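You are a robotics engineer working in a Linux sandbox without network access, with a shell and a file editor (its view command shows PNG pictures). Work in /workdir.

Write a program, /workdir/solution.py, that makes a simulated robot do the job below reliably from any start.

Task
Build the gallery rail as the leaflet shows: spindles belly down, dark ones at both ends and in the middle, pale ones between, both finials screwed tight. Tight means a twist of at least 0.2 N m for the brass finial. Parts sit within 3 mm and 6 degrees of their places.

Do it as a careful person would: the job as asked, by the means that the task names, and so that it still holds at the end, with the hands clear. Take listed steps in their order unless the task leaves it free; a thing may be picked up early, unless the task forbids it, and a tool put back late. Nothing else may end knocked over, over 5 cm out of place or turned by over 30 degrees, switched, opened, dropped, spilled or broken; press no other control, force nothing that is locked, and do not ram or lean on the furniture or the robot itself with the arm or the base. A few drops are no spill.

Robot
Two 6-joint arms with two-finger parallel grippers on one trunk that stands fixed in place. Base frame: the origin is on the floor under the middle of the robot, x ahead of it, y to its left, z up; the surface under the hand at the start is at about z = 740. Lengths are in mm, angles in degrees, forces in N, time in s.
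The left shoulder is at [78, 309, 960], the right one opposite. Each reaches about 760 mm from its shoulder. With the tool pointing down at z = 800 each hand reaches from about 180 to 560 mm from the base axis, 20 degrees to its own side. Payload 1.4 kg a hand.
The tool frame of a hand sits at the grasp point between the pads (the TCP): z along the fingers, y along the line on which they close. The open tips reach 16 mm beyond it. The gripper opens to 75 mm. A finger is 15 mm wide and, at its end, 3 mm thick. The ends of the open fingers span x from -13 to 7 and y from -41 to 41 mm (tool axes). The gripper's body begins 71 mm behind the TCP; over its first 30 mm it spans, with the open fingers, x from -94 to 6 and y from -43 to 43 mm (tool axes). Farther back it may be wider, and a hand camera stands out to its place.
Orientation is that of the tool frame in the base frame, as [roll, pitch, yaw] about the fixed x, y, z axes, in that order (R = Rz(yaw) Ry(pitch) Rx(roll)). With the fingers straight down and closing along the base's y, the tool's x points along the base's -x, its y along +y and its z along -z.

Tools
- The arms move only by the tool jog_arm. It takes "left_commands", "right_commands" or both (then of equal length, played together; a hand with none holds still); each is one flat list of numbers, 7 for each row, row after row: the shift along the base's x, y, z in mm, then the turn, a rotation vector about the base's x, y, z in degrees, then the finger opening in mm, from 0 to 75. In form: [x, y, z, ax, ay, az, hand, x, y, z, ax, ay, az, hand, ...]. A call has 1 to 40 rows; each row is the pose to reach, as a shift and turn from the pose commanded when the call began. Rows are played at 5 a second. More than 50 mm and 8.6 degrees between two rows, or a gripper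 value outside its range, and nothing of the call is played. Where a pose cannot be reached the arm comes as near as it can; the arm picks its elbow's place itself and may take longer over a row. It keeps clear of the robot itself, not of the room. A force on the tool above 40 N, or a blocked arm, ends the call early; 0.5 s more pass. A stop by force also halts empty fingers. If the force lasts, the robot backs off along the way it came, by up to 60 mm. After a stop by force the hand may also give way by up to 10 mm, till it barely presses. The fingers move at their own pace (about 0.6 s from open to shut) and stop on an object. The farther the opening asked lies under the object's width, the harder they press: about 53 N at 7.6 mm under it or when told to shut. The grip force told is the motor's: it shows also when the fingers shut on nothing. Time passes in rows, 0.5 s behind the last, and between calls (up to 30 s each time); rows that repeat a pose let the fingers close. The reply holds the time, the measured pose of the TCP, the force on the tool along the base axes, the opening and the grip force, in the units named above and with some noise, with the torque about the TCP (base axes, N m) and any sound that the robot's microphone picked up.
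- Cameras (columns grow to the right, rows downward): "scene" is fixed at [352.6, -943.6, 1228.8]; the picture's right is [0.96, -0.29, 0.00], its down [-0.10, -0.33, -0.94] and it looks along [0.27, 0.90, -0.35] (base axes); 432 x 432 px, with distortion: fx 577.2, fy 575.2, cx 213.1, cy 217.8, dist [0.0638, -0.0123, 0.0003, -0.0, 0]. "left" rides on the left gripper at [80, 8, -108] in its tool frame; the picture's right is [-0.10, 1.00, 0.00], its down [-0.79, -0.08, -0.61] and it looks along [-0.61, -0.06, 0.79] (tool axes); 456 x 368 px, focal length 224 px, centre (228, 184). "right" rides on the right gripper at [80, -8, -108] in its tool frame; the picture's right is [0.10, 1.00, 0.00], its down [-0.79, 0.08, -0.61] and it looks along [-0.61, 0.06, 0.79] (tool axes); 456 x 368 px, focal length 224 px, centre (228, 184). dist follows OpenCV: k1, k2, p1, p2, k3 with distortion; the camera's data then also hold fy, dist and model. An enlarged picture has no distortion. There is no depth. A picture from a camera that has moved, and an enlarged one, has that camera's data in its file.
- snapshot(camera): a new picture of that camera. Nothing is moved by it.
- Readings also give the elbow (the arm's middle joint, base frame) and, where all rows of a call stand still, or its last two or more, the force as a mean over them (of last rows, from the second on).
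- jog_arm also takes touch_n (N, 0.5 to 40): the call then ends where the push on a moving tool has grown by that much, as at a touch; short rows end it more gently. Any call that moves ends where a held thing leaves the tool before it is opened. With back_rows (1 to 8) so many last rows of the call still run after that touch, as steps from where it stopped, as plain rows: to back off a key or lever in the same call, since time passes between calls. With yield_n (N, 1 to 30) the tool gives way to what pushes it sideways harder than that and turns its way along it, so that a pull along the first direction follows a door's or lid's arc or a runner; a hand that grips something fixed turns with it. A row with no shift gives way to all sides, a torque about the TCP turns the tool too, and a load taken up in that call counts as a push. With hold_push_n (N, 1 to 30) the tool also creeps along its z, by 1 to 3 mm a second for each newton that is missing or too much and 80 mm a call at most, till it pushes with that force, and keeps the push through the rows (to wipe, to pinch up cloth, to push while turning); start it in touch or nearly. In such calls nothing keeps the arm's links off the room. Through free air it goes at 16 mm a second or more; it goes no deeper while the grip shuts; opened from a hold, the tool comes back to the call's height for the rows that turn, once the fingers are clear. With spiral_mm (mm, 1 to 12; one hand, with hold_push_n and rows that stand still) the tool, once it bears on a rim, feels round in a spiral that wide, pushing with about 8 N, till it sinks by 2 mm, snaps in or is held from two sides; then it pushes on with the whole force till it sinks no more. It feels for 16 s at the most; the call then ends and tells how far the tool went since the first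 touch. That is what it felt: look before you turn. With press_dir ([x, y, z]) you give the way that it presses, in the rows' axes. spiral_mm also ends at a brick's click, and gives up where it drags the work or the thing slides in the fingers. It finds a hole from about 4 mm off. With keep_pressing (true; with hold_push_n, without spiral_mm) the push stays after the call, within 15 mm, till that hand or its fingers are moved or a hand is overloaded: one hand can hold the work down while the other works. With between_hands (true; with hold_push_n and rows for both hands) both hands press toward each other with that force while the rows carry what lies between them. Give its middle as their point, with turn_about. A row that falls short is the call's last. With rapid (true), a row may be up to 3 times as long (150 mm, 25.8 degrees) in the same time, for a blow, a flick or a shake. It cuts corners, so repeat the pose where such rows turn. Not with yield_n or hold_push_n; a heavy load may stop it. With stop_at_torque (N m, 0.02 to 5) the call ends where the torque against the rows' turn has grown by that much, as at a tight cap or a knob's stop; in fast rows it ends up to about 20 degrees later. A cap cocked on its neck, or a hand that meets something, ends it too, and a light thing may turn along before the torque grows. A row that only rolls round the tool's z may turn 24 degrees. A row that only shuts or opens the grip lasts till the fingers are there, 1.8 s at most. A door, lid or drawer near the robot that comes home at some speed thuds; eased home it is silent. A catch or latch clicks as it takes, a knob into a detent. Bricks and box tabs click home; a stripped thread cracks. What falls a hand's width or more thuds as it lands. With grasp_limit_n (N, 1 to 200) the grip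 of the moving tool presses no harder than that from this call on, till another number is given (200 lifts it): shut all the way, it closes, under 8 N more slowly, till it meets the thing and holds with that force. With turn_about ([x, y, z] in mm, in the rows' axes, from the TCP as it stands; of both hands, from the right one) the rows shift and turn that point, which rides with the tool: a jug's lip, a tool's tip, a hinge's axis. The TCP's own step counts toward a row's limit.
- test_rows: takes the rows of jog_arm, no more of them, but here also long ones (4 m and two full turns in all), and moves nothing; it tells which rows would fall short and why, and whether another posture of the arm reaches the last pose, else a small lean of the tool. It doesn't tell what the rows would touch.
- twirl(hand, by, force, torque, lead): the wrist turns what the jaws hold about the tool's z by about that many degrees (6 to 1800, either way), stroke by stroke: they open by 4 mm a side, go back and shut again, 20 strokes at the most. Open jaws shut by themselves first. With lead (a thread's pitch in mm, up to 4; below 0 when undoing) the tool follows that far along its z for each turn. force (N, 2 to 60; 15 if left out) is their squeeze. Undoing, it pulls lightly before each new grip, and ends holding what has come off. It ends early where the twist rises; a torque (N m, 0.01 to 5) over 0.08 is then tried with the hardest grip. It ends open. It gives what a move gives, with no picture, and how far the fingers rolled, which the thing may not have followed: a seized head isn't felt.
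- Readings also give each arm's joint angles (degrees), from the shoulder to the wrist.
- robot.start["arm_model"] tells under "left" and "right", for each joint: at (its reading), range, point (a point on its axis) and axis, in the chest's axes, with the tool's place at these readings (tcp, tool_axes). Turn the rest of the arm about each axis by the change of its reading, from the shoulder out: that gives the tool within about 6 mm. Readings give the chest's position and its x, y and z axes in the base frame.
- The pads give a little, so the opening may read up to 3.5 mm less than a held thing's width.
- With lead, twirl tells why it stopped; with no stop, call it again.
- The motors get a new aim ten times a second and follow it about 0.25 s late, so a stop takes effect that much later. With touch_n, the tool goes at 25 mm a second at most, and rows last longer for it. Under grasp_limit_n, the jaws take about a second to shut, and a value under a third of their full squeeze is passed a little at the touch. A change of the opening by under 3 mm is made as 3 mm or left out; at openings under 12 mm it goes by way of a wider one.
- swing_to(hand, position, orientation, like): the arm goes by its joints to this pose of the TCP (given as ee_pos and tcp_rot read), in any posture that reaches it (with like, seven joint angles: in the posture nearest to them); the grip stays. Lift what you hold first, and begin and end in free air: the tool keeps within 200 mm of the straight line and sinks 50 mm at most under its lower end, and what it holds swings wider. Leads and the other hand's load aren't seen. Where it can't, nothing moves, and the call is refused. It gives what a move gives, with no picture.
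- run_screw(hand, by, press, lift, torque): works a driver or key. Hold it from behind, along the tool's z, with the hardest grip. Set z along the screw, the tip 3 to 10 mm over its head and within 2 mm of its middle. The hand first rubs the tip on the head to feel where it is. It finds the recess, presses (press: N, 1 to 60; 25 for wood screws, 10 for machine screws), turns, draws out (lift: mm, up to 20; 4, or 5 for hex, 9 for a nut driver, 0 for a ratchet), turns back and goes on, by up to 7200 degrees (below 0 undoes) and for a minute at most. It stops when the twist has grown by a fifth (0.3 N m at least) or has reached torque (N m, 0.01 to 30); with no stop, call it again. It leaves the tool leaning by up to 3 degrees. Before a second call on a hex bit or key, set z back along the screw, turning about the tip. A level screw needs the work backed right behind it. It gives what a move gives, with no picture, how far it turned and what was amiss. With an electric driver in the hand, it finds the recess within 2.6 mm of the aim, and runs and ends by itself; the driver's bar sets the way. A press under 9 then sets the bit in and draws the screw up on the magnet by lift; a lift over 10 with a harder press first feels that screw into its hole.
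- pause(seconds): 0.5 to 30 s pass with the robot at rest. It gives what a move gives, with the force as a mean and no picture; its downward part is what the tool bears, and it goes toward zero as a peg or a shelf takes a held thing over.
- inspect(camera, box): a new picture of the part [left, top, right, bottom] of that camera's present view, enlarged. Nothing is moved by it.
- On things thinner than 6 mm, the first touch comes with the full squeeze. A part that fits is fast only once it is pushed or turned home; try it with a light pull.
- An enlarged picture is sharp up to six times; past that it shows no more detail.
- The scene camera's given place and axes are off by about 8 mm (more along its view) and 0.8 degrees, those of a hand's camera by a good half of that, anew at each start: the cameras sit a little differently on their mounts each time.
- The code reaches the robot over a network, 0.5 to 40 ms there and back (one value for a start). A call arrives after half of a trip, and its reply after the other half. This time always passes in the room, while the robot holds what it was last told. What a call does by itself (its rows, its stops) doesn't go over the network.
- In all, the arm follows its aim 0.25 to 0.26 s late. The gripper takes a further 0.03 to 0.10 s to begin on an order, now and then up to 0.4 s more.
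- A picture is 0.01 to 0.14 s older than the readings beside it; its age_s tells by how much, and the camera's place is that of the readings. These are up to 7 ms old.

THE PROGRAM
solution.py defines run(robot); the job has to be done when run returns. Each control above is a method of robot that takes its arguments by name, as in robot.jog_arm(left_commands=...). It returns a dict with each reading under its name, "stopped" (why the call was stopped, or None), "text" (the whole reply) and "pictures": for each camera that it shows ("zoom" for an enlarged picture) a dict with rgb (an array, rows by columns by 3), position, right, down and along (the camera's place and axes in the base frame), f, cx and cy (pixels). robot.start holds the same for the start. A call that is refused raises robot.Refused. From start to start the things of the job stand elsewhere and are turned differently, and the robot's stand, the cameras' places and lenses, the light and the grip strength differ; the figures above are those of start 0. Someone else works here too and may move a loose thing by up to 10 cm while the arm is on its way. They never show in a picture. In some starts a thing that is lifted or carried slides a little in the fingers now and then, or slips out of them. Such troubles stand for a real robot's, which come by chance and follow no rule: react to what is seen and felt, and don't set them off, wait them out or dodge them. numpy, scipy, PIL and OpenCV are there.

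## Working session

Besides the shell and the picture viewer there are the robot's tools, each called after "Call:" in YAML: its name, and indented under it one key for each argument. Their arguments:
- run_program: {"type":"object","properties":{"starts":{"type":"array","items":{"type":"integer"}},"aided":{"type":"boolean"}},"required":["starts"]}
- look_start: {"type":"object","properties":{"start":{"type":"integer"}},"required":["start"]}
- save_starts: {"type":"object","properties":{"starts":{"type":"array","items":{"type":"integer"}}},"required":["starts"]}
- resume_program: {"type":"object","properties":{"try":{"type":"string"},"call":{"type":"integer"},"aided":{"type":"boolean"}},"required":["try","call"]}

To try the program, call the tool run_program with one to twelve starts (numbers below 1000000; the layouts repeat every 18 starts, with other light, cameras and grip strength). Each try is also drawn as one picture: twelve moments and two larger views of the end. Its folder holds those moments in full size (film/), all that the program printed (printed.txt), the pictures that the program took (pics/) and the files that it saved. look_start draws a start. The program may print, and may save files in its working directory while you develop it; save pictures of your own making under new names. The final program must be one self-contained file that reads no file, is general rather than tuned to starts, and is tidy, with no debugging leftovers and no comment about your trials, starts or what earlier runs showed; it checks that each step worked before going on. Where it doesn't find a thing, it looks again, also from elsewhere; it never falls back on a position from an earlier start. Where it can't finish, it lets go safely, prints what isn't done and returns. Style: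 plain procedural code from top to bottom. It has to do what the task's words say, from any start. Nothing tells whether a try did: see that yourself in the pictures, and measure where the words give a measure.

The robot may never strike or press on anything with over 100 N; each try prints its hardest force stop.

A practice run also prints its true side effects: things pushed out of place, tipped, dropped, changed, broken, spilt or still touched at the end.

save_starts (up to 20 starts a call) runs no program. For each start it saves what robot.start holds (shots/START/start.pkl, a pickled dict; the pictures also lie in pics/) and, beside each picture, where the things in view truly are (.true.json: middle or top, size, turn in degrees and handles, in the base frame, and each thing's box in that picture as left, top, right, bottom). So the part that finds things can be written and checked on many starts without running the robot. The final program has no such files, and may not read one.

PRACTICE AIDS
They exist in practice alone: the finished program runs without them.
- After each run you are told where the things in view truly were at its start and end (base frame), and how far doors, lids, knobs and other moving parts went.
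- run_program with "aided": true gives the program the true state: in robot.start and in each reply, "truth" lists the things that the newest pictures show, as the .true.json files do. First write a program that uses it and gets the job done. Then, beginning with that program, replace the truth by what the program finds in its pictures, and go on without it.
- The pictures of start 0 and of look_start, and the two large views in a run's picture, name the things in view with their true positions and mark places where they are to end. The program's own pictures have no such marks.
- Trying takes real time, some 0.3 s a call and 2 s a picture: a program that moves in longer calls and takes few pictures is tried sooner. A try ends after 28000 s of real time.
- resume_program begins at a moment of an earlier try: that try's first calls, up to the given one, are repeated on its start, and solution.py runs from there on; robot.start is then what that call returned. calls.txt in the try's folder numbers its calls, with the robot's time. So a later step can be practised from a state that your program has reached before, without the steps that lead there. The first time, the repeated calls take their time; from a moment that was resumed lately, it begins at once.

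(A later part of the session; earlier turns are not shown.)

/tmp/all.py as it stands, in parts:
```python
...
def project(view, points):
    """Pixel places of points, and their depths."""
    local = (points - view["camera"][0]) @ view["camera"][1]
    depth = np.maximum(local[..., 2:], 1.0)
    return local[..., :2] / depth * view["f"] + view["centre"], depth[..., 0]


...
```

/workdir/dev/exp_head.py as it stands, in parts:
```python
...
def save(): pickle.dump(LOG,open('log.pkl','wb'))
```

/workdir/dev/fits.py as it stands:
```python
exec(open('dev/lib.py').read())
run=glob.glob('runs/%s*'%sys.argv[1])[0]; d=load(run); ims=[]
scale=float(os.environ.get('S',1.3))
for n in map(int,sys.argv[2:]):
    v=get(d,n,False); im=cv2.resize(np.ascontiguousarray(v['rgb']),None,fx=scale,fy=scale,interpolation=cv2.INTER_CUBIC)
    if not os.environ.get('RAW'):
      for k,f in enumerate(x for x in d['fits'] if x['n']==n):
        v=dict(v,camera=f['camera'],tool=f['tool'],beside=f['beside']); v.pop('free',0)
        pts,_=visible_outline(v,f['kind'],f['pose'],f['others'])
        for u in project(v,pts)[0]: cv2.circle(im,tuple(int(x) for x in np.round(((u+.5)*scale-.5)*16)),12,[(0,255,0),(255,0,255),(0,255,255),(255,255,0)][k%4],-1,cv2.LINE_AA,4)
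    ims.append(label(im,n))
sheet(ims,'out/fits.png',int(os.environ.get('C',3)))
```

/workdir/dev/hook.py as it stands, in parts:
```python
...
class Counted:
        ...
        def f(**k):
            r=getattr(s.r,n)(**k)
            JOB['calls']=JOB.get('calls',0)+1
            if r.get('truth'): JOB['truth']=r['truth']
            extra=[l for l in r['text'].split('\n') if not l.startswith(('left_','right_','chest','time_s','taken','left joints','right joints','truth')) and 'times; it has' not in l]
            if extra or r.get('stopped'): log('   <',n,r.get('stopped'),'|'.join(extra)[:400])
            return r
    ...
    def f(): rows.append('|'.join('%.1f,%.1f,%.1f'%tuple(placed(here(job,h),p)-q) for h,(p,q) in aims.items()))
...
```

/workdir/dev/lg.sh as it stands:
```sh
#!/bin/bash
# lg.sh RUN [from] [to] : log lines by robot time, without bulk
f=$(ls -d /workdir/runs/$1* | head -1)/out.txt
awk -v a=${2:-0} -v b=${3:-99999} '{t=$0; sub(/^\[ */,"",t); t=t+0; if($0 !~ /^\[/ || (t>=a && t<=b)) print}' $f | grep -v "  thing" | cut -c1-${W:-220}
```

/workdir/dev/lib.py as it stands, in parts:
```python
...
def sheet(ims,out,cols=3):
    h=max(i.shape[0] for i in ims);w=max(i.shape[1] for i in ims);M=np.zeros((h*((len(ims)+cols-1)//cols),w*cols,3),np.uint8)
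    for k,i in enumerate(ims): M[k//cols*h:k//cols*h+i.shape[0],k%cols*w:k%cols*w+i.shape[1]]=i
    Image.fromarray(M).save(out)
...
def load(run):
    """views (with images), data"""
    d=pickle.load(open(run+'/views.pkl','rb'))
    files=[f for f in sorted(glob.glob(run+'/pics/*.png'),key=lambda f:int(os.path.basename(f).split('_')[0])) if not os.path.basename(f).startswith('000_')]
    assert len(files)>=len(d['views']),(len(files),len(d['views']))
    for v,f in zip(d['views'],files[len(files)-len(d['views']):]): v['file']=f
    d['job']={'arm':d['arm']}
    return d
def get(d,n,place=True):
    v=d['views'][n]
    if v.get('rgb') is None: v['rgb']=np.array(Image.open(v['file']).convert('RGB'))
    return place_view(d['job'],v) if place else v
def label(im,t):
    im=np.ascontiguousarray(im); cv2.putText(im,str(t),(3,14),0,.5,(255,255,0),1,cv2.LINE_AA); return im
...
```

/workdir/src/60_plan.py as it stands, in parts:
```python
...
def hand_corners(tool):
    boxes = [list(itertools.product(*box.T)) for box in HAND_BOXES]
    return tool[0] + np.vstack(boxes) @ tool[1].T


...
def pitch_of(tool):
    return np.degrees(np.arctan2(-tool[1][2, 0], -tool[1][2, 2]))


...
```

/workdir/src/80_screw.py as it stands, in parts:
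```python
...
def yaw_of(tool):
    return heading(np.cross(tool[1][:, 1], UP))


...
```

View /workdir/out/fits.png

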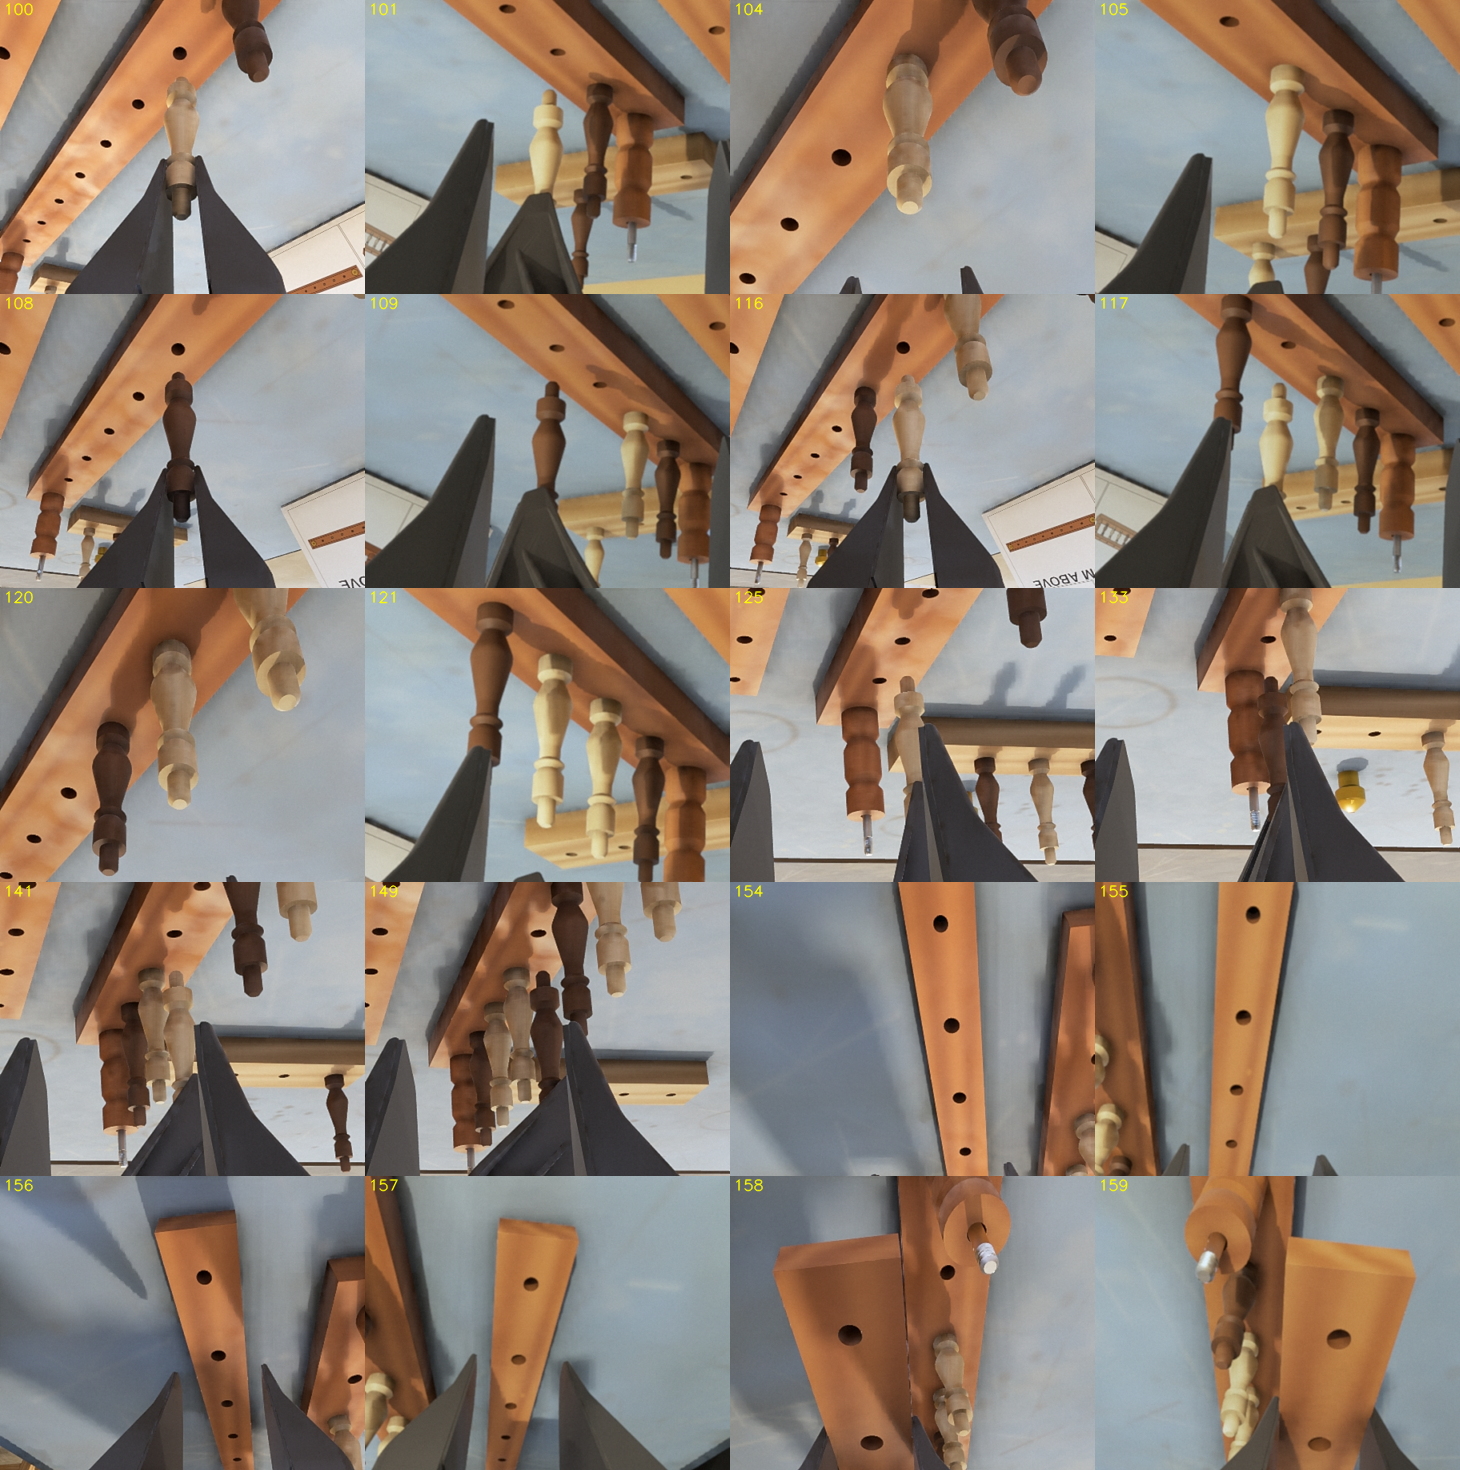

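```bash
cd /workdir && python3 - <<'E'
from PIL import Image
ims=[Image.open('runs/050_start104/film/'+f).convert('RGB') for f in ('06_599s.png','07_778s.png','08_958s.png')]
print(ims[0].size)
w,h=ims[0].size
M=Image.new('RGB',(1500,500))
for k,i in enumerate(ims): M.paste(i.crop((int(w*.3),int(h*.4),int(w*.9),int(h*.8))).resize((500,333),Image.LANCZOS),(k*500,0))
M.crop((0,0,1500,333)).save('out/f.png')
E
W=250 dev/lg.sh 050_start104 660 890 | grep -v "  fit " | cut -c1-200 | head -70; sed -n 655,680p runs/050_start104/calls.txt | cut -c1-200
```

```text
(640, 400)
[  667 c656 v120]     creep -5 True 17 0.1,0.2,4.1 -0.2,0.5,2.3 0.5,-0.6,2.2 0.4,-0.6,2.3 0.4,-0.6,2.2 -1.4,1.2,-0.2 -0.8,0.7,0.2 -0.4,0.3,-0.7 -0.3,0.2,-1.0 0.4,0.2,-1.4 0.5,-0.0,-1.5 0.5,0.0,-1.6 0.
[  669 c658 v120]     creep 1.5 True 3 -0.1,0.7,4.3 -0.2,0.9,1.8 -0.3,0.5,1.0 lag 2.9
[  674 c662 v120]     fingers {'left': 28.0} [(array([429.1, -42.1, 825.5]), array([-0. ,  0.1, -0.1]), 27.5, 0.1)]
[  678 c666 v122]     resting <genexpr> spindle tan fit 0.79
[  678 c666 v122]     resting <genexpr> spindle tan fit 0.78
[  678 c666 v122] CHECKPOINT spindle 666
[  678 c666 v122] > take ('right', 'spindle', 'tan', '[ 501.1 -392.9  827. ] yaw -15 pitch 15', '->', '[ 430.6 -231.7  825. ] yaw 15 pitch 15', np.float64(0.9))
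[  689 c675 v124]     creep 2 True 5 1.6,1.9,13.7 1.2,0.5,7.1 0.0,0.4,4.9 -0.1,0.4,3.2 0.3,0.2,1.7 lag 1.7
[  690 c676 v124]     fingers {'right': 0} [(array([ 501.5, -394.1,  828.7]), array([-0. , -0.3,  0.1]), 12.6, 50.4)]
[  695 c682 v124]     ease_up -0.3,-0.2,0.3 -0.0,-0.5,1.4 -0.2,-0.5,4.8 -0.5,-0.2,8.3 -1.7,0.1,11.8 0.7,0.4,18.6
[  703 c688 v126]     sight foot [ 1.  -0.1 22.6] tilt [-0.  0.] mouth [ 430.4 -231.8  759.9]
[  709 c695 v126]     creep 5 True 8 1.0,-0.1,22.6 1.1,-0.5,16.5 -0.0,-1.2,9.9 0.3,0.1,8.2 -0.1,0.4,7.4 -0.5,0.3,6.4 -0.5,0.4,5.1 -0.1,-0.7,3.1 lag 1.7
[  709 c697 v128]     sight foot [-0.4 -0.7  2.6] tilt [ 0.1 -0. ] mouth [ 430.9 -231.7  760.2]
[  715 c706 v128]     creep -5 True 10 -0.4,-0.7,2.6 -0.2,0.3,2.4 0.4,0.4,2.0 0.3,0.5,0.8 0.0,0.4,-0.7 0.7,0.5,-1.1 -0.5,0.2,-2.4 -0.5,-0.8,-2.7 -0.4,-0.4,-3.7 0.2,0.1,-5.1 lag 2.4
[  718 c710 v128]     creep 1.5 True 5 0.2,0.1,6.9 0.0,0.6,5.1 0.3,0.6,3.8 -0.0,0.4,2.4 0.3,0.4,1.1 lag 2.2
[  724 c714 v128]     fingers {'right': 28.0} [(array([ 430.9, -231.5,  827.4]), array([ 0.1,  0. , -0.2]), 27.5, 0.0)]
[  726 c717 v130]     resting <genexpr> spindle tan fit 0.67
[  726 c717 v130]     resting <genexpr> spindle tan fit 0.79
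[  726 c717 v130] CHECKPOINT spindle 717
[  726 c717 v130] > take ('right', 'spindle', 'red', '[ 545.1 -392.4  827. ] yaw -15 pitch 25', '->', '[ 430.6 -279.5  825. ] yaw -0 pitch 25', np.float64(2.7))
[  738 c728 v132]     creep 2 True 7 0.5,4.1,13.7 0.5,0.9,7.0 0.9,0.6,6.8 0.1,0.5,4.9 0.2,-0.7,4.0 -0.9,-0.5,2.2 -0.6,-0.2,0.8 lag 3.7
[  739 c729 v132]     fingers {'right': 0} [(array([ 544.9, -392.7,  827.8]), array([ 0.2, -0.4,  0.3]), 12.6, 50.6)]
[  744 c735 v132]     ease_up -0.0,-0.0,0.3 -0.3,0.1,0.8 -0.1,-0.1,1.9 -0.0,-0.4,6.7 -0.1,-0.7,9.6 -1.2,-0.4,13.5
[  751 c740 v134]     sight foot [-0.4 -1.3 23. ] tilt [-0.6  0.3] mouth [ 430.8 -279.   760.2]
[  756 c746 v134]     creep 5 True 7 -0.4,-1.3,23.0 -0.1,-1.1,16.3 -0.2,0.1,10.3 0.4,0.1,8.1 0.5,0.1,6.9 -0.1,0.6,5.9 0.2,0.7,4.3 lag 2.0
[  756 c748 v136]     sight foot [0.1 0.  4. ] tilt [-0.5  0.4] mouth [ 430.8 -278.7  760.2]
[  762 c756 v136]     creep -5 True 9 0.1,0.0,4.0 -0.6,-0.0,3.2 0.1,-0.3,2.1 -0.3,-0.1,0.5 0.2,-0.1,-0.3 0.2,-0.0,-2.3 0.3,-0.2,-3.0 0.0,-0.4,-4.0 -0.5,0.0,-5.6 lag 2.0
[  764 c760 v136]     creep 1.5 True 5 -0.5,0.0,6.4 -0.3,0.1,4.3 0.2,0.1,3.7 0.2,0.1,2.6 -0.4,0.1,0.7 lag 1.6
[  770 c764 v136]     fingers {'right': 28.0} [(array([ 431.8, -277.9,  826.3]), array([-0. ,  0. , -0.2]), 27.5, 0.1)]
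[  772 c767 v138]     resting <genexpr> spindle red fit 0.90
[  772 c767 v138]     resting <genexpr> spindle red fit 0.86
[  772 c767 v138] CHECKPOINT spindle 767
[  772 c767 v138] > take ('right', 'spindle', 'tan', '[ 589.4 -390.5  827. ] yaw -15 pitch 35', '->', '[ 430.7 -184.   825. ] yaw 15 pitch 35', np.float64(5.1))
[  785 c779 v140]     creep 2 True 8 1.7,1.4,13.8 0.8,0.8,7.1 -1.0,1.0,4.5 -1.0,0.7,3.2 0.1,0.1,2.1 0.2,-0.7,2.6 1.2,-0.9,2.9 -0.4,-0.6,-0.1 lag 1.2
[  786 c780 v140]     fingers {'right': 0} [(array([ 588.2, -390.5,  826.9]), array([-0.1,  0.1, -0. ]), 12.6, 50.0)]
[  790 c785 v140]     ease_up -0.2,0.0,0.3 -0.3,0.1,1.0 -0.3,-0.2,5.8 -0.5,0.1,9.6 0.1,-0.3,13.2
[  798 c790 v142]     sight foot [-0.9 -2.  22.6] tilt [0.3 0. ] mouth [ 430.6 -183.5  760.1]
[  802 c796 v142]     creep 5 True 7 -0.9,-2.0,22.6 0.0,-1.0,15.5 1.5,0.4,10.3 -0.2,-0.0,8.1 0.5,0.2,7.0 -0.1,0.0,6.7 -0.8,-0.1,4.6 lag 1.9
[  802 c798 v144]     sight foot [-0.6 -0.6  4.3] tilt [ 0.2 -0.1] mouth [ 430.5 -182.9  760.2]
[  811 c810 v144]     creep -5 True 13 -0.6,-0.6,4.3 0.3,-0.2,2.8 -0.1,1.0,2.5 0.3,1.1,1.8 0.0,-0.1,1.5 0.1,-0.1,0.8 0.1,-0.0,0.6 -0.1,-0.1,-1.2 0.5,-0.2,-2.0 0.6,0.2,-2.4 0.5,-0.1,-2.8 -0.3,-0.2,-4.6
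[  812 c812 v144]     creep 1.5 True 3 -0.4,-0.2,4.5 -0.3,-0.2,2.7 -0.1,-0.2,1.5 lag 1.6
[  818 c816 v144]     fingers {'right': 28.0} [(array([ 431.6, -182.3,  824.9]), array([0.6, 0.3, 0.1]), 27.5, 0.1)]
[  820 c819 v146]     resting <genexpr> spindle tan fit 0.73
[  820 c819 v146]     resting <genexpr> spindle tan fit 0.81
[  820 c819 v146] CHECKPOINT spindle 819
[  820 c819 v146] > take ('right', 'spindle', 'red', '[ 632.5 -387.9  827. ] yaw -15 pitch 43', '->', '[ 430.8 -136.2  825. ] yaw 15 pitch 43', np.float64(7.2))
[  833 c830 v148]     creep 2 True 7 0.9,1.8,13.3 0.6,1.2,8.9 0.7,-0.1,6.8 -0.2,-0.5,5.4 -0.2,-0.3,2.4 -0.0,-0.4,2.2 0.3,-0.4,0.2 lag 4.0
[  834 c831 v148]     fingers {'right': 0} [(array([ 632.7, -388.3,  827.2]), array([ 0.5, -0.1, -0.1]), 12.6, 49.9)]
[  838 c837 v148]     ease_up 0.2,0.9,0.9 0.0,0.2,0.3 -1.1,-0.5,2.3 -1.7,-0.3,5.0 -0.8,-0.4,8.5 -0.2,-0.5,12.6
[  848 c843 v150]     sight foot [ 1.  -1.9 22.8] tilt [-0.1 -0.5] mouth [ 430.3 -134.7  760.1]
[  852 c849 v150]     creep 5 True 7 1.0,-1.9,22.8 -0.8,-1.7,14.5 0.2,0.1,10.5 0.4,0.2,7.6 -0.2,-0.1,6.7 0.0,-0.1,6.0 0.1,0.3,3.9 lag 0.5
[  852 c851 v152]     sight foot [-0.3  0.9  3.8] tilt [ 0.1 -0.7] mouth [ 430.6 -135.4  760.1]
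[  866 c869 v152]     creep -5 True 19 -0.3,0.9,3.8 -0.4,1.4,3.9 -0.3,1.3,4.1 0.2,0.9,3.1 -1.3,0.1,1.9 -1.1,-0.2,1.8 -0.9,-0.2,1.5 0.3,-0.4,1.7 0.0,-0.9,0.0 0.2,-0.9,0.1 0.2,-0.8,0.3 0.2,-0.8,0.3 0.0,
[  869 c874 v152]     creep 1.5 True 6 0.5,0.8,7.0 0.4,0.6,4.8 0.3,0.3,3.8 0.3,0.2,3.4 0.2,-0.1,2.4 0.2,-0.1,1.3 lag 2.5
[  875 c878 v152]     fingers {'right': 28.0} [(array([ 435.9, -133.7,  825.3]), array([ 0.,  0., -0.]), 27.5, 0.0)]
[  877 c881 v154]     resting <genexpr> spindle red fit 0.88
[  877 c881 v154]     resting <genexpr> spindle red fit 0.87
[  877 c881 v154] CHECKPOINT spindle 881
[  890 c895 v158]     creep 1 True 9 1.8,0.4,22.8|0.5,0.6,21.4 0.6,0.6,15.9|0.2,0.0,15.5 -0.7,0.4,9.4|-0.0,-0.3,8.6 -0.1,-0.2,5.6|0.8,-0.3,6.0 -0.5,-0.3,3.6|0.3,-0.3,4.5 -0.7,0.0,2.9|0.3,-0.3,3.3 -1.2
655 666.4 s jog_arm
656 667.1 s jog_arm
657 667.9 s jog_arm
658 668.6 s jog_arm
659 669.5 s jog_arm
660 672.6 s jog_arm
661 673.4 s jog_arm
662 674.5 s jog_arm
663 676.6 s jog_arm
664 678.0 s jog_arm
665 678.0 s inspect
666 678.0 s inspect
667 683.5 s jog_arm
668 684.6 s jog_arm
669 684.6 s inspect
670 686.4 s jog_arm
671 686.4 s inspect
672 687.2 s jog_arm
673 687.9 s jog_arm
674 688.7 s jog_arm
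675 689.4 s jog_arm
676 690.5 s jog_arm
677 691.2 s jog_arm
678 692.0 s jog_arm
679 692.7 s jog_arm
680 693.4 s jog_arm
```

View /workdir/out/f.png

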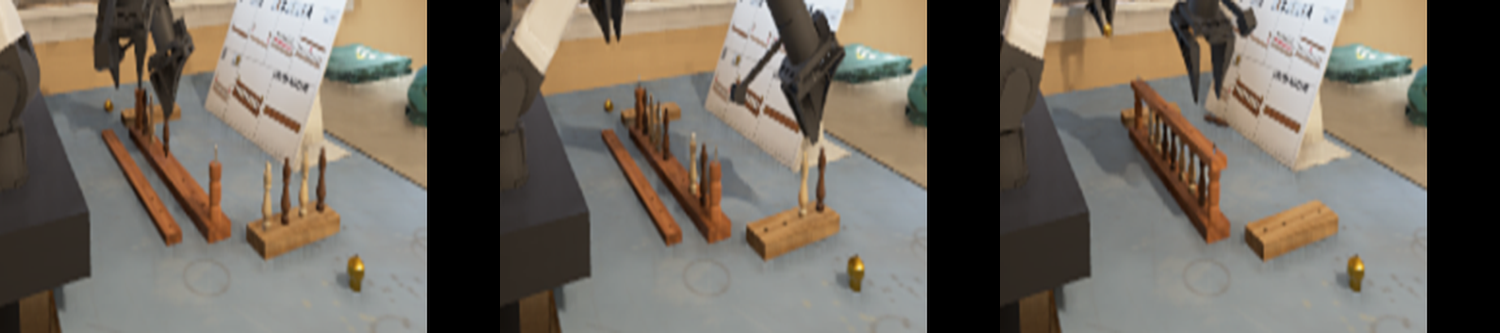

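```bash
cd /workdir && python3 - <<'E'
exec(open('dev/lib.py').read())
d=load('runs/050_start104')
for n in range(120,160):
    v=d['views'][n]
    t=v['tool']
    print(n,v['hand'],v['call'],t[0].round(0),'yaw %.0f pitch %.0f'%(yaw_of(t),pitch_of(t)),'q',v['q'].round(0),'gap',v['gap'],'low %.0f'%hand_corners(t)[:,2].min())
E
sed -n 760,895p runs/050_start104/calls.txt | awk '{printf "%s %s %s | ", $1,$2,$4} END {print ""}' | fold -w 220
```

```text
120 left 665 [431. -44. 885.] yaw -45 pitch 25 q [44. 40. 72. 40. 91.  0.] gap 27.5 low 927
121 right 666 [ 257. -273.  950.] yaw 55 pitch 36 q [ -8. -26. 134.  57.  57. -59.] gap 38.1 low 964
122 right 669 [ 502. -392.  886.] yaw -14 pitch 15 q [-12.  41.  70.  57.  90.   2.] gap 28.2 low 943
123 right 671 [ 503. -393.  841.] yaw -14 pitch 15 q [-12.  44.  76.  48.  90.   2.] gap 28.2 low 898
124 right 687 [ 432. -231.  860.] yaw 15 pitch 15 q [10. 27. 99. 42. 87. -6.] gap 12.6 low 918
125 left 688 [321.  38. 951.] yaw -70 pitch 36 q [ 42.   0. 114.  30.  74. -22.] gap 27.5 low 967
126 right 696 [ 431. -232.  841.] yaw 15 pitch 15 q [ 10.  28. 101.  39.  87.  -6.] gap 12.6 low 899
127 left 697 [321.  38. 951.] yaw -70 pitch 36 q [ 42.   0. 114.  30.  74. -22.] gap 27.5 low 967
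128 left 716 [321.  38. 951.] yaw -70 pitch 36 q [ 42.   0. 114.  30.  74. -22.] gap 27.5 low 967
129 right 717 [ 431. -231.  880.] yaw 15 pitch 15 q [10. 25. 96. 47. 87. -6.] gap 27.5 low 938
130 right 720 [ 544. -388.  886.] yaw -15 pitch 25 q [-10.  41.  71.  46.  91.   3.] gap 27.5 low 927
131 right 722 [ 546. -388.  841.] yaw -15 pitch 25 q [-10.  44.  76.  37.  91.   3.] gap 27.5 low 882
132 right 739 [ 432. -280.  861.] yaw 0 pitch 25 q [  3.  18. 113.  27.  90.   2.] gap 12.6 low 901
133 left 740 [321.  -8. 951.] yaw -70 pitch 36 q [ 47.   7. 107.  29.  77. -18.] gap 27.5 low 967
134 right 747 [ 432. -278.  842.] yaw 0 pitch 25 q [  3.  20. 115.  22.  90.   2.] gap 12.6 low 883
135 left 748 [321.  -8. 951.] yaw -70 pitch 36 q [ 47.   7. 107.  29.  77. -18.] gap 27.5 low 967
136 left 766 [321.  -8. 952.] yaw -70 pitch 36 q [ 47.   7. 107.  29.  77. -17.] gap 27.5 low 967
137 right 767 [ 432. -278.  882.] yaw 0 pitch 25 q [  3.  16. 110.  32.  90.   2.] gap 27.5 low 923
138 right 770 [ 592. -389.  871.] yaw -15 pitch 35 q [-9. 44. 72. 31. 92.  4.] gap 27.5 low 889
139 right 772 [ 591. -389.  841.] yaw -15 pitch 35 q [-9. 46. 76. 25. 92.  4.] gap 27.5 low 858
140 right 789 [ 431. -185.  859.] yaw 15 pitch 35 q [ 17.  15. 121.  12.  89.   0.] gap 12.6 low 878
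141 left 790 [325.  83. 950.] yaw -70 pitch 36 q [ 34.  -5. 119.  32.  70. -29.] gap 27.5 low 965
142 right 797 [ 431. -183.  841.] yaw 15 pitch 35 q [ 17.  17. 123.   8.  90.   1.] gap 12.6 low 859
143 left 798 [325.  83. 950.] yaw -70 pitch 36 q [ 34.  -5. 119.  32.  70. -29.] gap 27.5 low 965
144 left 818 [324.  84. 950.] yaw -70 pitch 36 q [ 34.  -5. 119.  32.  70. -29.] gap 27.5 low 965
145 right 819 [ 432. -182.  881.] yaw 15 pitch 35 q [ 17.  13. 118.  17.  90.   1.] gap 27.5 low 899
146 right 822 [ 635. -386.  853.] yaw -15 pitch 43 q [-8. 50. 71. 19. 94.  4.] gap 27.5 low 852
147 right 824 [ 634. -386.  841.] yaw -15 pitch 43 q [-8. 51. 72. 17. 94.  4.] gap 27.5 low 840
148 right 842 [ 434. -136.  860.] yaw 15 pitch 43 q [ 25.  15. 126.  -1.  95.   6.] gap 12.6 low 857
149 left 843 [325. 131. 950.] yaw -70 pitch 36 q [ 25. -10. 123.  36.  66. -37.] gap 27.5 low 965
150 right 850 [ 433. -134.  841.] yaw 15 pitch 43 q [ 25.  18. 128.  -5.  95.   6.] gap 12.6 low 839
151 left 851 [325. 131. 950.] yaw -70 pitch 36 q [ 25. -10. 123.  36.  66. -37.] gap 27.5 low 965
152 left 880 [325. 132. 950.] yaw -70 pitch 36 q [ 25. -10. 123.  36.  66. -37.] gap 27.5 low 965
153 right 881 [ 436. -134.  881.] yaw 15 pitch 44 q [ 25.  12. 124.   2.  95.   6.] gap 27.5 low 876
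154 left 883 [340.  86. 884.] yaw -90 pitch 16 q [ 38.  16. 107.  45.  78. -50.] gap 45.6 low 942
155 right 884 [ 340. -262.  884.] yaw 90 pitch 15 q [  7.   9. 117.  56.  74. -83.] gap 45.6 low 942
156 left 886 [347.  82. 783.] yaw -90 pitch 16 q [ 38.  28. 115.  24.  78. -50.] gap 45.6 low 840
157 right 887 [ 347. -265.  781.] yaw 90 pitch 15 q [  6.  23. 126.  33.  74. -85.] gap 45.6 low 839
158 left 899 [384.  56. 890.] yaw -90 pitch 15 q [ 38.  27.  90.  51.  78. -50.] gap 31.3 low 947
159 right 900 [ 384. -292.  890.] yaw 90 pitch 15 q [  1.  17. 104.  61.  74. -90.] gap 31.3 low 948
760 764.5 jog_arm | 761 765.4 jog_arm | 762 768.5 jog_arm | 763 769.2 jog_arm | 764 770.4 jog_arm | 765 772.3 jog_arm | 766 772.3 inspect | 767 772.3 inspect | 768 776.9 jog_arm | 769 778.3 jog_arm | 770 778.3 inspect | 
771 779.9 jog_arm | 772 779.9 inspect | 773 780.6 jog_arm | 774 781.4 jog_arm | 775 782.1 jog_arm | 776 782.8 jog_arm | 777 783.5 jog_arm | 778 784.3 jog_arm | 779 785.0 jog_arm | 780 786.1 jog_arm | 781 786.8 jog_arm | 
782 787.6 jog_arm | 783 788.3 jog_arm | 784 789.0 jog_arm | 785 789.7 jog_arm | 786 792.1 jog_arm | 787 795.5 jog_arm | 788 797.6 jog_arm | 789 797.6 inspect | 790 797.6 inspect | 791 798.5 jog_arm | 792 799.2 jog_arm | 
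793 800.0 jog_arm | 794 800.7 jog_arm | 795 801.4 jog_arm | 796 802.1 jog_arm | 797 802.1 inspect | 798 802.2 inspect | 799 803.1 jog_arm | 800 803.8 jog_arm | 801 804.5 jog_arm | 802 805.3 jog_arm | 803 806.0 jog_arm | 
804 806.7 jog_arm | 805 807.4 jog_arm | 806 808.2 jog_arm | 807 808.9 jog_arm | 808 809.6 jog_arm | 809 810.3 jog_arm | 810 811.0 jog_arm | 811 811.8 jog_arm | 812 812.5 jog_arm | 813 813.4 jog_arm | 814 816.6 jog_arm | 
815 817.3 jog_arm | 816 818.4 jog_arm | 817 820.3 jog_arm | 818 820.4 inspect | 819 820.4 inspect | 820 825.7 jog_arm | 821 827.2 jog_arm | 822 827.2 inspect | 823 828.4 jog_arm | 824 828.4 inspect | 825 829.2 jog_arm | 
826 829.9 jog_arm | 827 830.6 jog_arm | 828 831.4 jog_arm | 829 832.1 jog_arm | 830 832.8 jog_arm | 831 833.9 jog_arm | 832 834.7 jog_arm | 833 835.4 jog_arm | 834 836.1 jog_arm | 835 836.8 jog_arm | 836 837.6 jog_arm | 
837 838.3 jog_arm | 838 840.6 jog_arm | 839 842.0 jog_arm | 840 845.7 jog_arm | 841 847.9 jog_arm | 842 847.9 inspect | 843 847.9 inspect | 844 848.8 jog_arm | 845 849.5 jog_arm | 846 850.3 jog_arm | 847 851.0 jog_arm | 
848 851.7 jog_arm | 849 852.4 jog_arm | 850 852.5 inspect | 851 852.5 inspect | 852 853.4 jog_arm | 853 854.1 jog_arm | 854 854.8 jog_arm | 855 855.6 jog_arm | 856 856.3 jog_arm | 857 857.0 jog_arm | 858 857.7 jog_arm | 
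859 858.5 jog_arm | 860 859.2 jog_arm | 861 859.9 jog_arm | 862 860.6 jog_arm | 863 861.4 jog_arm | 864 862.1 jog_arm | 865 862.8 jog_arm | 866 863.5 jog_arm | 867 864.2 jog_arm | 868 865.0 jog_arm | 869 865.7 jog_arm | 
870 866.4 jog_arm | 871 867.1 jog_arm | 872 867.9 jog_arm | 873 868.6 jog_arm | 874 869.3 jog_arm | 875 870.2 jog_arm | 876 873.4 jog_arm | 877 874.1 jog_arm | 878 875.2 jog_arm | 879 877.1 jog_arm | 880 877.1 inspect | 
881 877.2 inspect | 882 882.0 jog_arm | 883 882.0 inspect | 884 882.0 inspect | 885 884.4 jog_arm | 886 884.4 inspect | 887 884.5 inspect | 888 885.3 jog_arm | 889 886.0 jog_arm | 890 886.7 jog_arm | 891 887.5 jog_arm | 
892 888.2 jog_arm | 893 888.9 jog_arm | 894 889.6 jog_arm | 895 890.3 jog_arm | 
```

```bash
cd /workdir && RAW=1 S=1.1 C=3 python3 dev/fits.py 050_start104 144 145 152 153 154 156
```

```text
(no output)
```

View /workdir/out/fits.png

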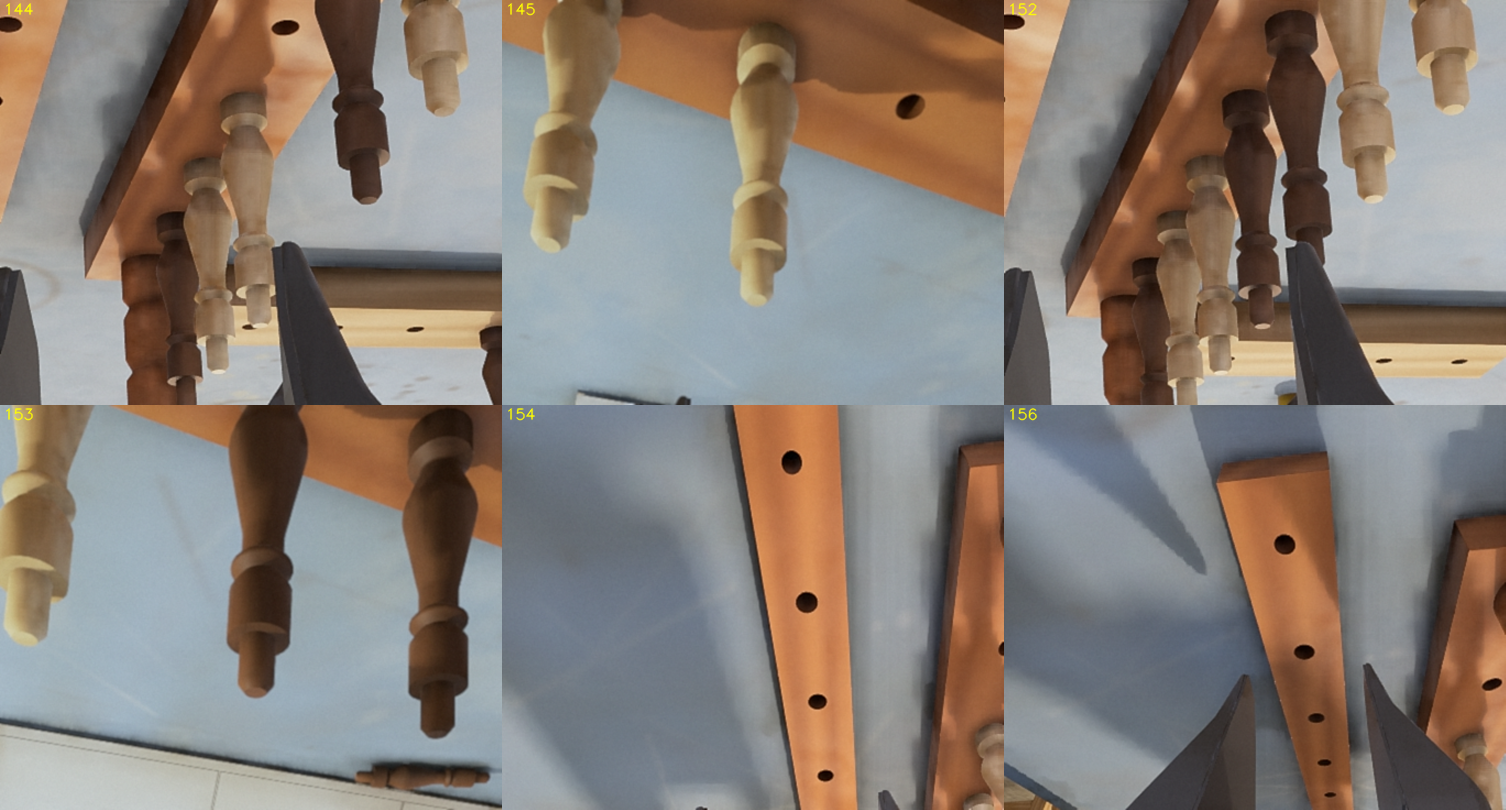

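```bash
cd /workdir && python3 - <<'E'
exec(open('dev/lib.py').read())
d=load('runs/050_start104'); ims=[]
for n in range(120,156):
    v=get(d,n,False)
    for name,p in (('lie',[668,86,749]),('sock',[431,55,800])):
        u,z=project(v,np.array(p,float)); 
        if z>20 and (u>-10).all() and (u<[466,378]).all():
            print(n,name,u.round(0))
            im=np.ascontiguousarray(v['rgb']).copy(); cv2.circle(im,tuple(int(x) for x in u),25,(255,0,0),1); ims.append(label(im,'%d %s'%(n,name)))
sheet(ims[:9],'out/f.png',3)
E
sed -n 1,400p src/40_calib.py | grep -n -A12 "def lookout\|^ROUND\|^ELSEWHERE" | head -60
```

```text
121 lie [  1. 271.]
121 sock [348. 277.]
124 lie [406. 348.]
126 lie [422. 364.]
140 lie [349. 260.]
142 lie [353. 268.]
148 lie [321. 221.]
150 lie [320. 233.]
153 lie [378. 341.]
258:ROUND = [(330, 80, 1000, 0, 20), (300, 130, 1000, 0, 0), (300, 420, 1000, 0, 0), (400, 430, 1000, 0, 22),
259-         (440, 230, 1000, 0, 22), (430, 400, 970, -65, 22), (420, 170, 970, 55, 22)]
260-CLOSER = [(480, 130, 930, -80, 12), (420, 60, 910, -20, 0), (430, 120, 920, -25, 45), (510, 200, 920, -50, 32),
261-          (400, 120, 910, 25, 18)]
262-# What is added to them in one round after another, so as to look from elsewhere.
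263:ELSEWHERE = [(0, 0, 0, 0, 0), (60, 0, -15, 0, 8), (-15, 50, -30, 12, -8)]
264-
265-
266:def lookout(hand, spot):
267-    x, y, z, yaw, pitch = spot
268-    return np.array([x, SIDE[hand] * y, z], float), tool_rotation(SIDE[hand] * yaw, pitch)
269-
270-
271-def calibrate(job):
272-    """Finds each arm's errors from pictures of the rails' holes and of its fingertips. Gives the rails' poses and the views."""
273-    for lean in (0, 8, -8):
274-        stations, tips = [], []
275-        for hand in HANDS:
276-            tips += see_fingertips(job, hand)
277-            for spot in ROUND + CLOSER:
278-                job["opening"][hand] = 75 if spot in CLOSER[1:3] else 0
```

View /workdir/out/f.png

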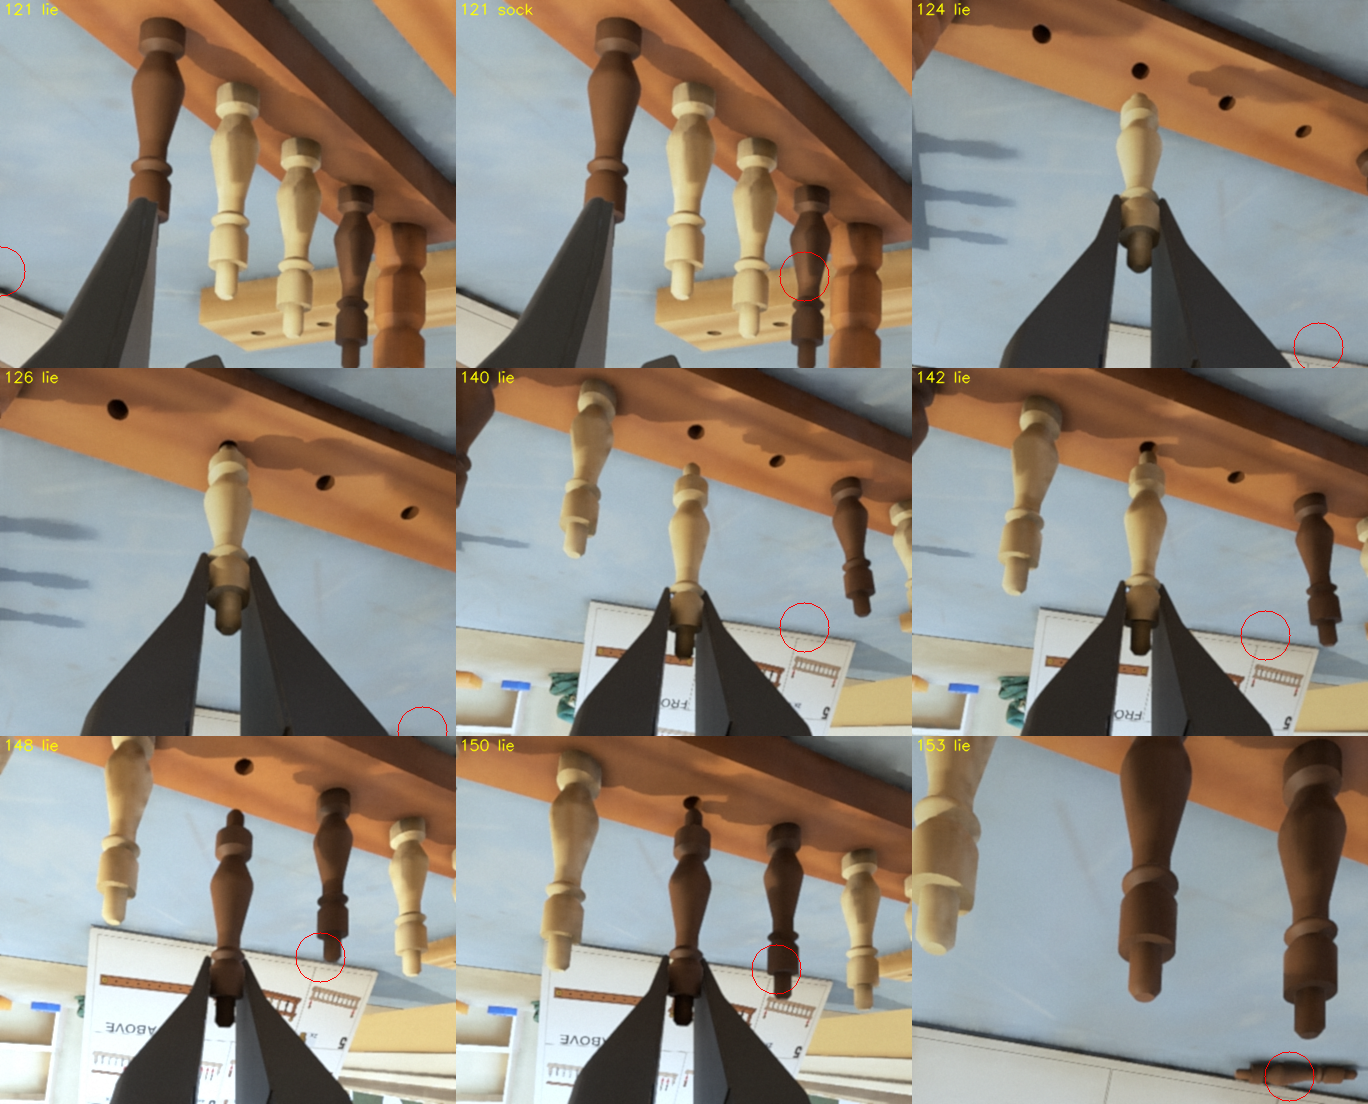

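```bash
cd /workdir && W=420 dev/lg.sh 050_start96 866 933 ; grep -A20 "c842 v182\]   thing" runs/050_start96/out.txt | grep thing | cut -c1-150 | head -20; python3 - <<'E'
exec(open('dev/lib.py').read())
d=load('runs/050_start96')
for n in range(182,187):
    v=d['views'][n]; t=v['tool']
    print(n,v['hand'],v['call'],t[0].round(0),'yaw %.0f pitch %.0f'%(yaw_of(t),pitch_of(t)),'q',v['q'].round(0),'gap',v['gap'],'low %.0f'%hand_corners(t)[:,2].min())
print(d['arm']['left']['range'])
E
sed -n 866,882p runs/050_start96/calls.txt; S=1.1 C=2 python3 dev/fits.py 050_start96 182 183 184 185
```

```text
[  866 c842 v182]     resting find_in_seats finial brass fit 0.00
[  866 c842 v182]     resting find_in_seats finial brass fit 0.00
[  866 c842 v182] CHECKPOINT round 842
[  866 c842 v182] > take ('left', 'finial', 'brass', '[421.8 358.4 759.3] yaw 100 pitch 10', '->', '[333.5 120.8 759.3] yaw 25 pitch 10', np.float64(4.8))
[  882 c845 v183]     fit fit_resting finial v182 share 0.81 n 87 moved [-1.06  0.98  0.  ] turn [-0.   -0.    0.39]
[  884 c847 v184]     fit fit_resting finial v183 share 0.80 n 83 moved [ 0.84 -0.18  0.  ] turn [ 0.   -0.   -0.69]
[  887 c851 v184]     creep 2 True 5 0.6,1.0,12.5 -0.8,0.7,7.7 -0.9,0.7,5.2 -0.9,0.4,3.7 -1.0,0.2,1.9 lag 1.5
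[  889 c852 v184]     fingers {'left': 0} [(array([420.6, 359.3, 761.2]), array([ 0.9, -0. , -0.8]), 34.3, 54.7)]
[  891 c855 v184]     ease_up -0.9,-0.1,0.6 -3.1,-0.5,1.1 -0.1,-0.3,6.0
[  908 c864 v184]     creep 1.5 True 7 2.3,1.5,19.1 3.2,0.7,18.1 W1.5 2.9,0.3,17.3 6.1,0.1,15.4 5.6,-0.5,14.7 4.7,-1.3,13.9 lag 14.2
[  910 c867 v184]     fingers {'left': 50.3} [(array([339.1, 120.8, 775.2]), array([-0.3,  0.5,  0.5]), 50.4, 0.0)]
[  915 c869 v184] > take ('left', 'finial', 'brass', '[339.5 117.6 759. ] yaw -66 pitch -15', '->', '[469.2 182.  873. ] yaw -15 pitch 75', np.float64(10.6))
[  926 c873 v185]     fit fit_resting finial v184 share 0.93 n 114 moved [ 0.05 -2.68  0.  ] turn [ 0.   -0.    2.68]
[  930 c876 v185]    < jog_arm stopped in row 6 (left hand): the arm was blocked (hand on something outside); the commanded pose is now the measured one stops so far: 1|stopped in row 6 (left hand): the arm was blocked (hand on something outside); the commanded pose is now the measured one
[  931 c877 v186]     fit fit_resting finial v185 share 0.82 n 97 moved [-0.29 -2.28  0.  ] turn [0.   0.   0.33]
[  931 c877 v186] TROUBLE a hand didn't get where it was sent @ creep < creep < take < bring < fit_part
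[  931 c878 v186]    < jog_arm None stops so far: 1
[  932 c879 v186]    < jog_arm None stops so far: 1
[  933 c879 v186]     fingers {'left': 54.6, 'right': 14.0} [(array([412. ,  99.4, 792.4]), array([-0.7, -0.2, -1.6]), 54.6, 0.6), (array([ 270.3, -444.1,  995.1]), array([-0.3,  0.1, -0.4]), 14.0, 0.1)]
[  933 c880 v186]    < jog_arm None stops so far: 1
[  866 c842 v182]   thing bottom red (array([475.3, -34.7, 740. ]), 'up', 90)  
[  866 c842 v182]   thing top red (array([475.3, -34.7, 830. ]), 'up', 90)  done
[  866 c842 v182]   thing block tan (array([ 503.9, -313.9,  740. ]), 'up', 2)  
[  866 c842 v182]   thing block tan (array([521. , 310.2, 740. ]), 'up', -1)  
[  866 c842 v182]   thing spindle red (array([475.2, -58.6, 748. ]), 'up', 90)  done
[  866 c842 v182]   thing spindle red (array([ 475.1, -201.9,  748. ]), 'up', 90)  done
[  866 c842 v182]   thing spindle red (array([475.3, -10.8, 748. ]), 'up', 90)  done
[  866 c842 v182]   thing spindle red (array([475.4, 132.6, 748. ]), 'up', 90)  done
[  866 c842 v182]   thing spindle tan (array([ 475.2, -106.3,  748. ]), 'up', 90)  done
[  866 c842 v182]   thing spindle tan (array([ 475.1, -154.1,  748. ]), 'up', 90)  done
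[  866 c842 v182]   thing spindle tan (array([475.3,  37. , 748. ]), 'up', 90)  done
[  866 c842 v182]   thing spindle tan (array([475.4,  84.8, 748. ]), 'up', 90)  done
[  866 c842 v182]   thing post red (array([475.5, 180.3, 760. ]), 'up', 90)  done
[  866 c842 v182]   thing post red (array([ 475.1, -249.7,  760. ]), 'up', 90)  done
[  866 c842 v182]   thing finial brass (array([ 513.9, -442.8,  740. ]), 'up', 0)  
[  866 c842 v182]   thing finial brass (array([401.1, 355.2, 752.5]), 'LYING 9', 9)  
[  866 c842 v182]   thing rod None (array([475.5, 180.3, 760. ]), 'up', 90)  done
[  866 c842 v182]   thing rod None (array([ 475.1, -249.7,  760. ]), 'up', 90)  done
[  930 c876 v185]    < jog_arm stopped in row 6 (left hand): the arm was blocked (hand on something outside); the commanded pose is now the measured o
182 left 845 [421. 359. 885.] yaw 100 pitch 10 q [-11.  22.  99.  55. 100.  86.] gap 56.3 low 944
183 left 847 [422. 359. 771.] yaw 100 pitch 10 q [-11.  33. 111.  32. 100.  86.] gap 56.3 low 831
184 left 873 [341. 119. 885.] yaw -66 pitch -15 q [ 40.  36.  82.  71.  96. -28.] gap 40.2 low 920
185 left 877 [415. 101. 793.] yaw -58 pitch -4 q [ 39.  46.  84.  45. 105. -22.] gap 40.2 low 830
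186 left 884 [391.  77. 988.] yaw -1 pitch 28 q [ 38.  14.  87.  52. 107.  31.] gap 0.0 low 1023
[[-148.  173.]
 [ -88.  118.]
 [   2.  175.]
 [ -88.   88.]
 [   2.  178.]
 [-118.  118.]]
866 909.1 s jog_arm
867 910.3 s jog_arm
868 913.2 s jog_arm
869 914.8 s jog_arm
870 919.8 s jog_arm
871 924.3 s jog_arm
872 925.5 s jog_arm
873 925.5 s inspect
874 928.1 s jog_arm
875 929.7 s jog_arm
876 931.3 s jog_arm
877 931.3 s inspect
878 932.1 s jog_arm
879 933.2 s jog_arm
880 936.2 s jog_arm
881 937.7 s jog_arm
882 939.3 s jog_arm
```

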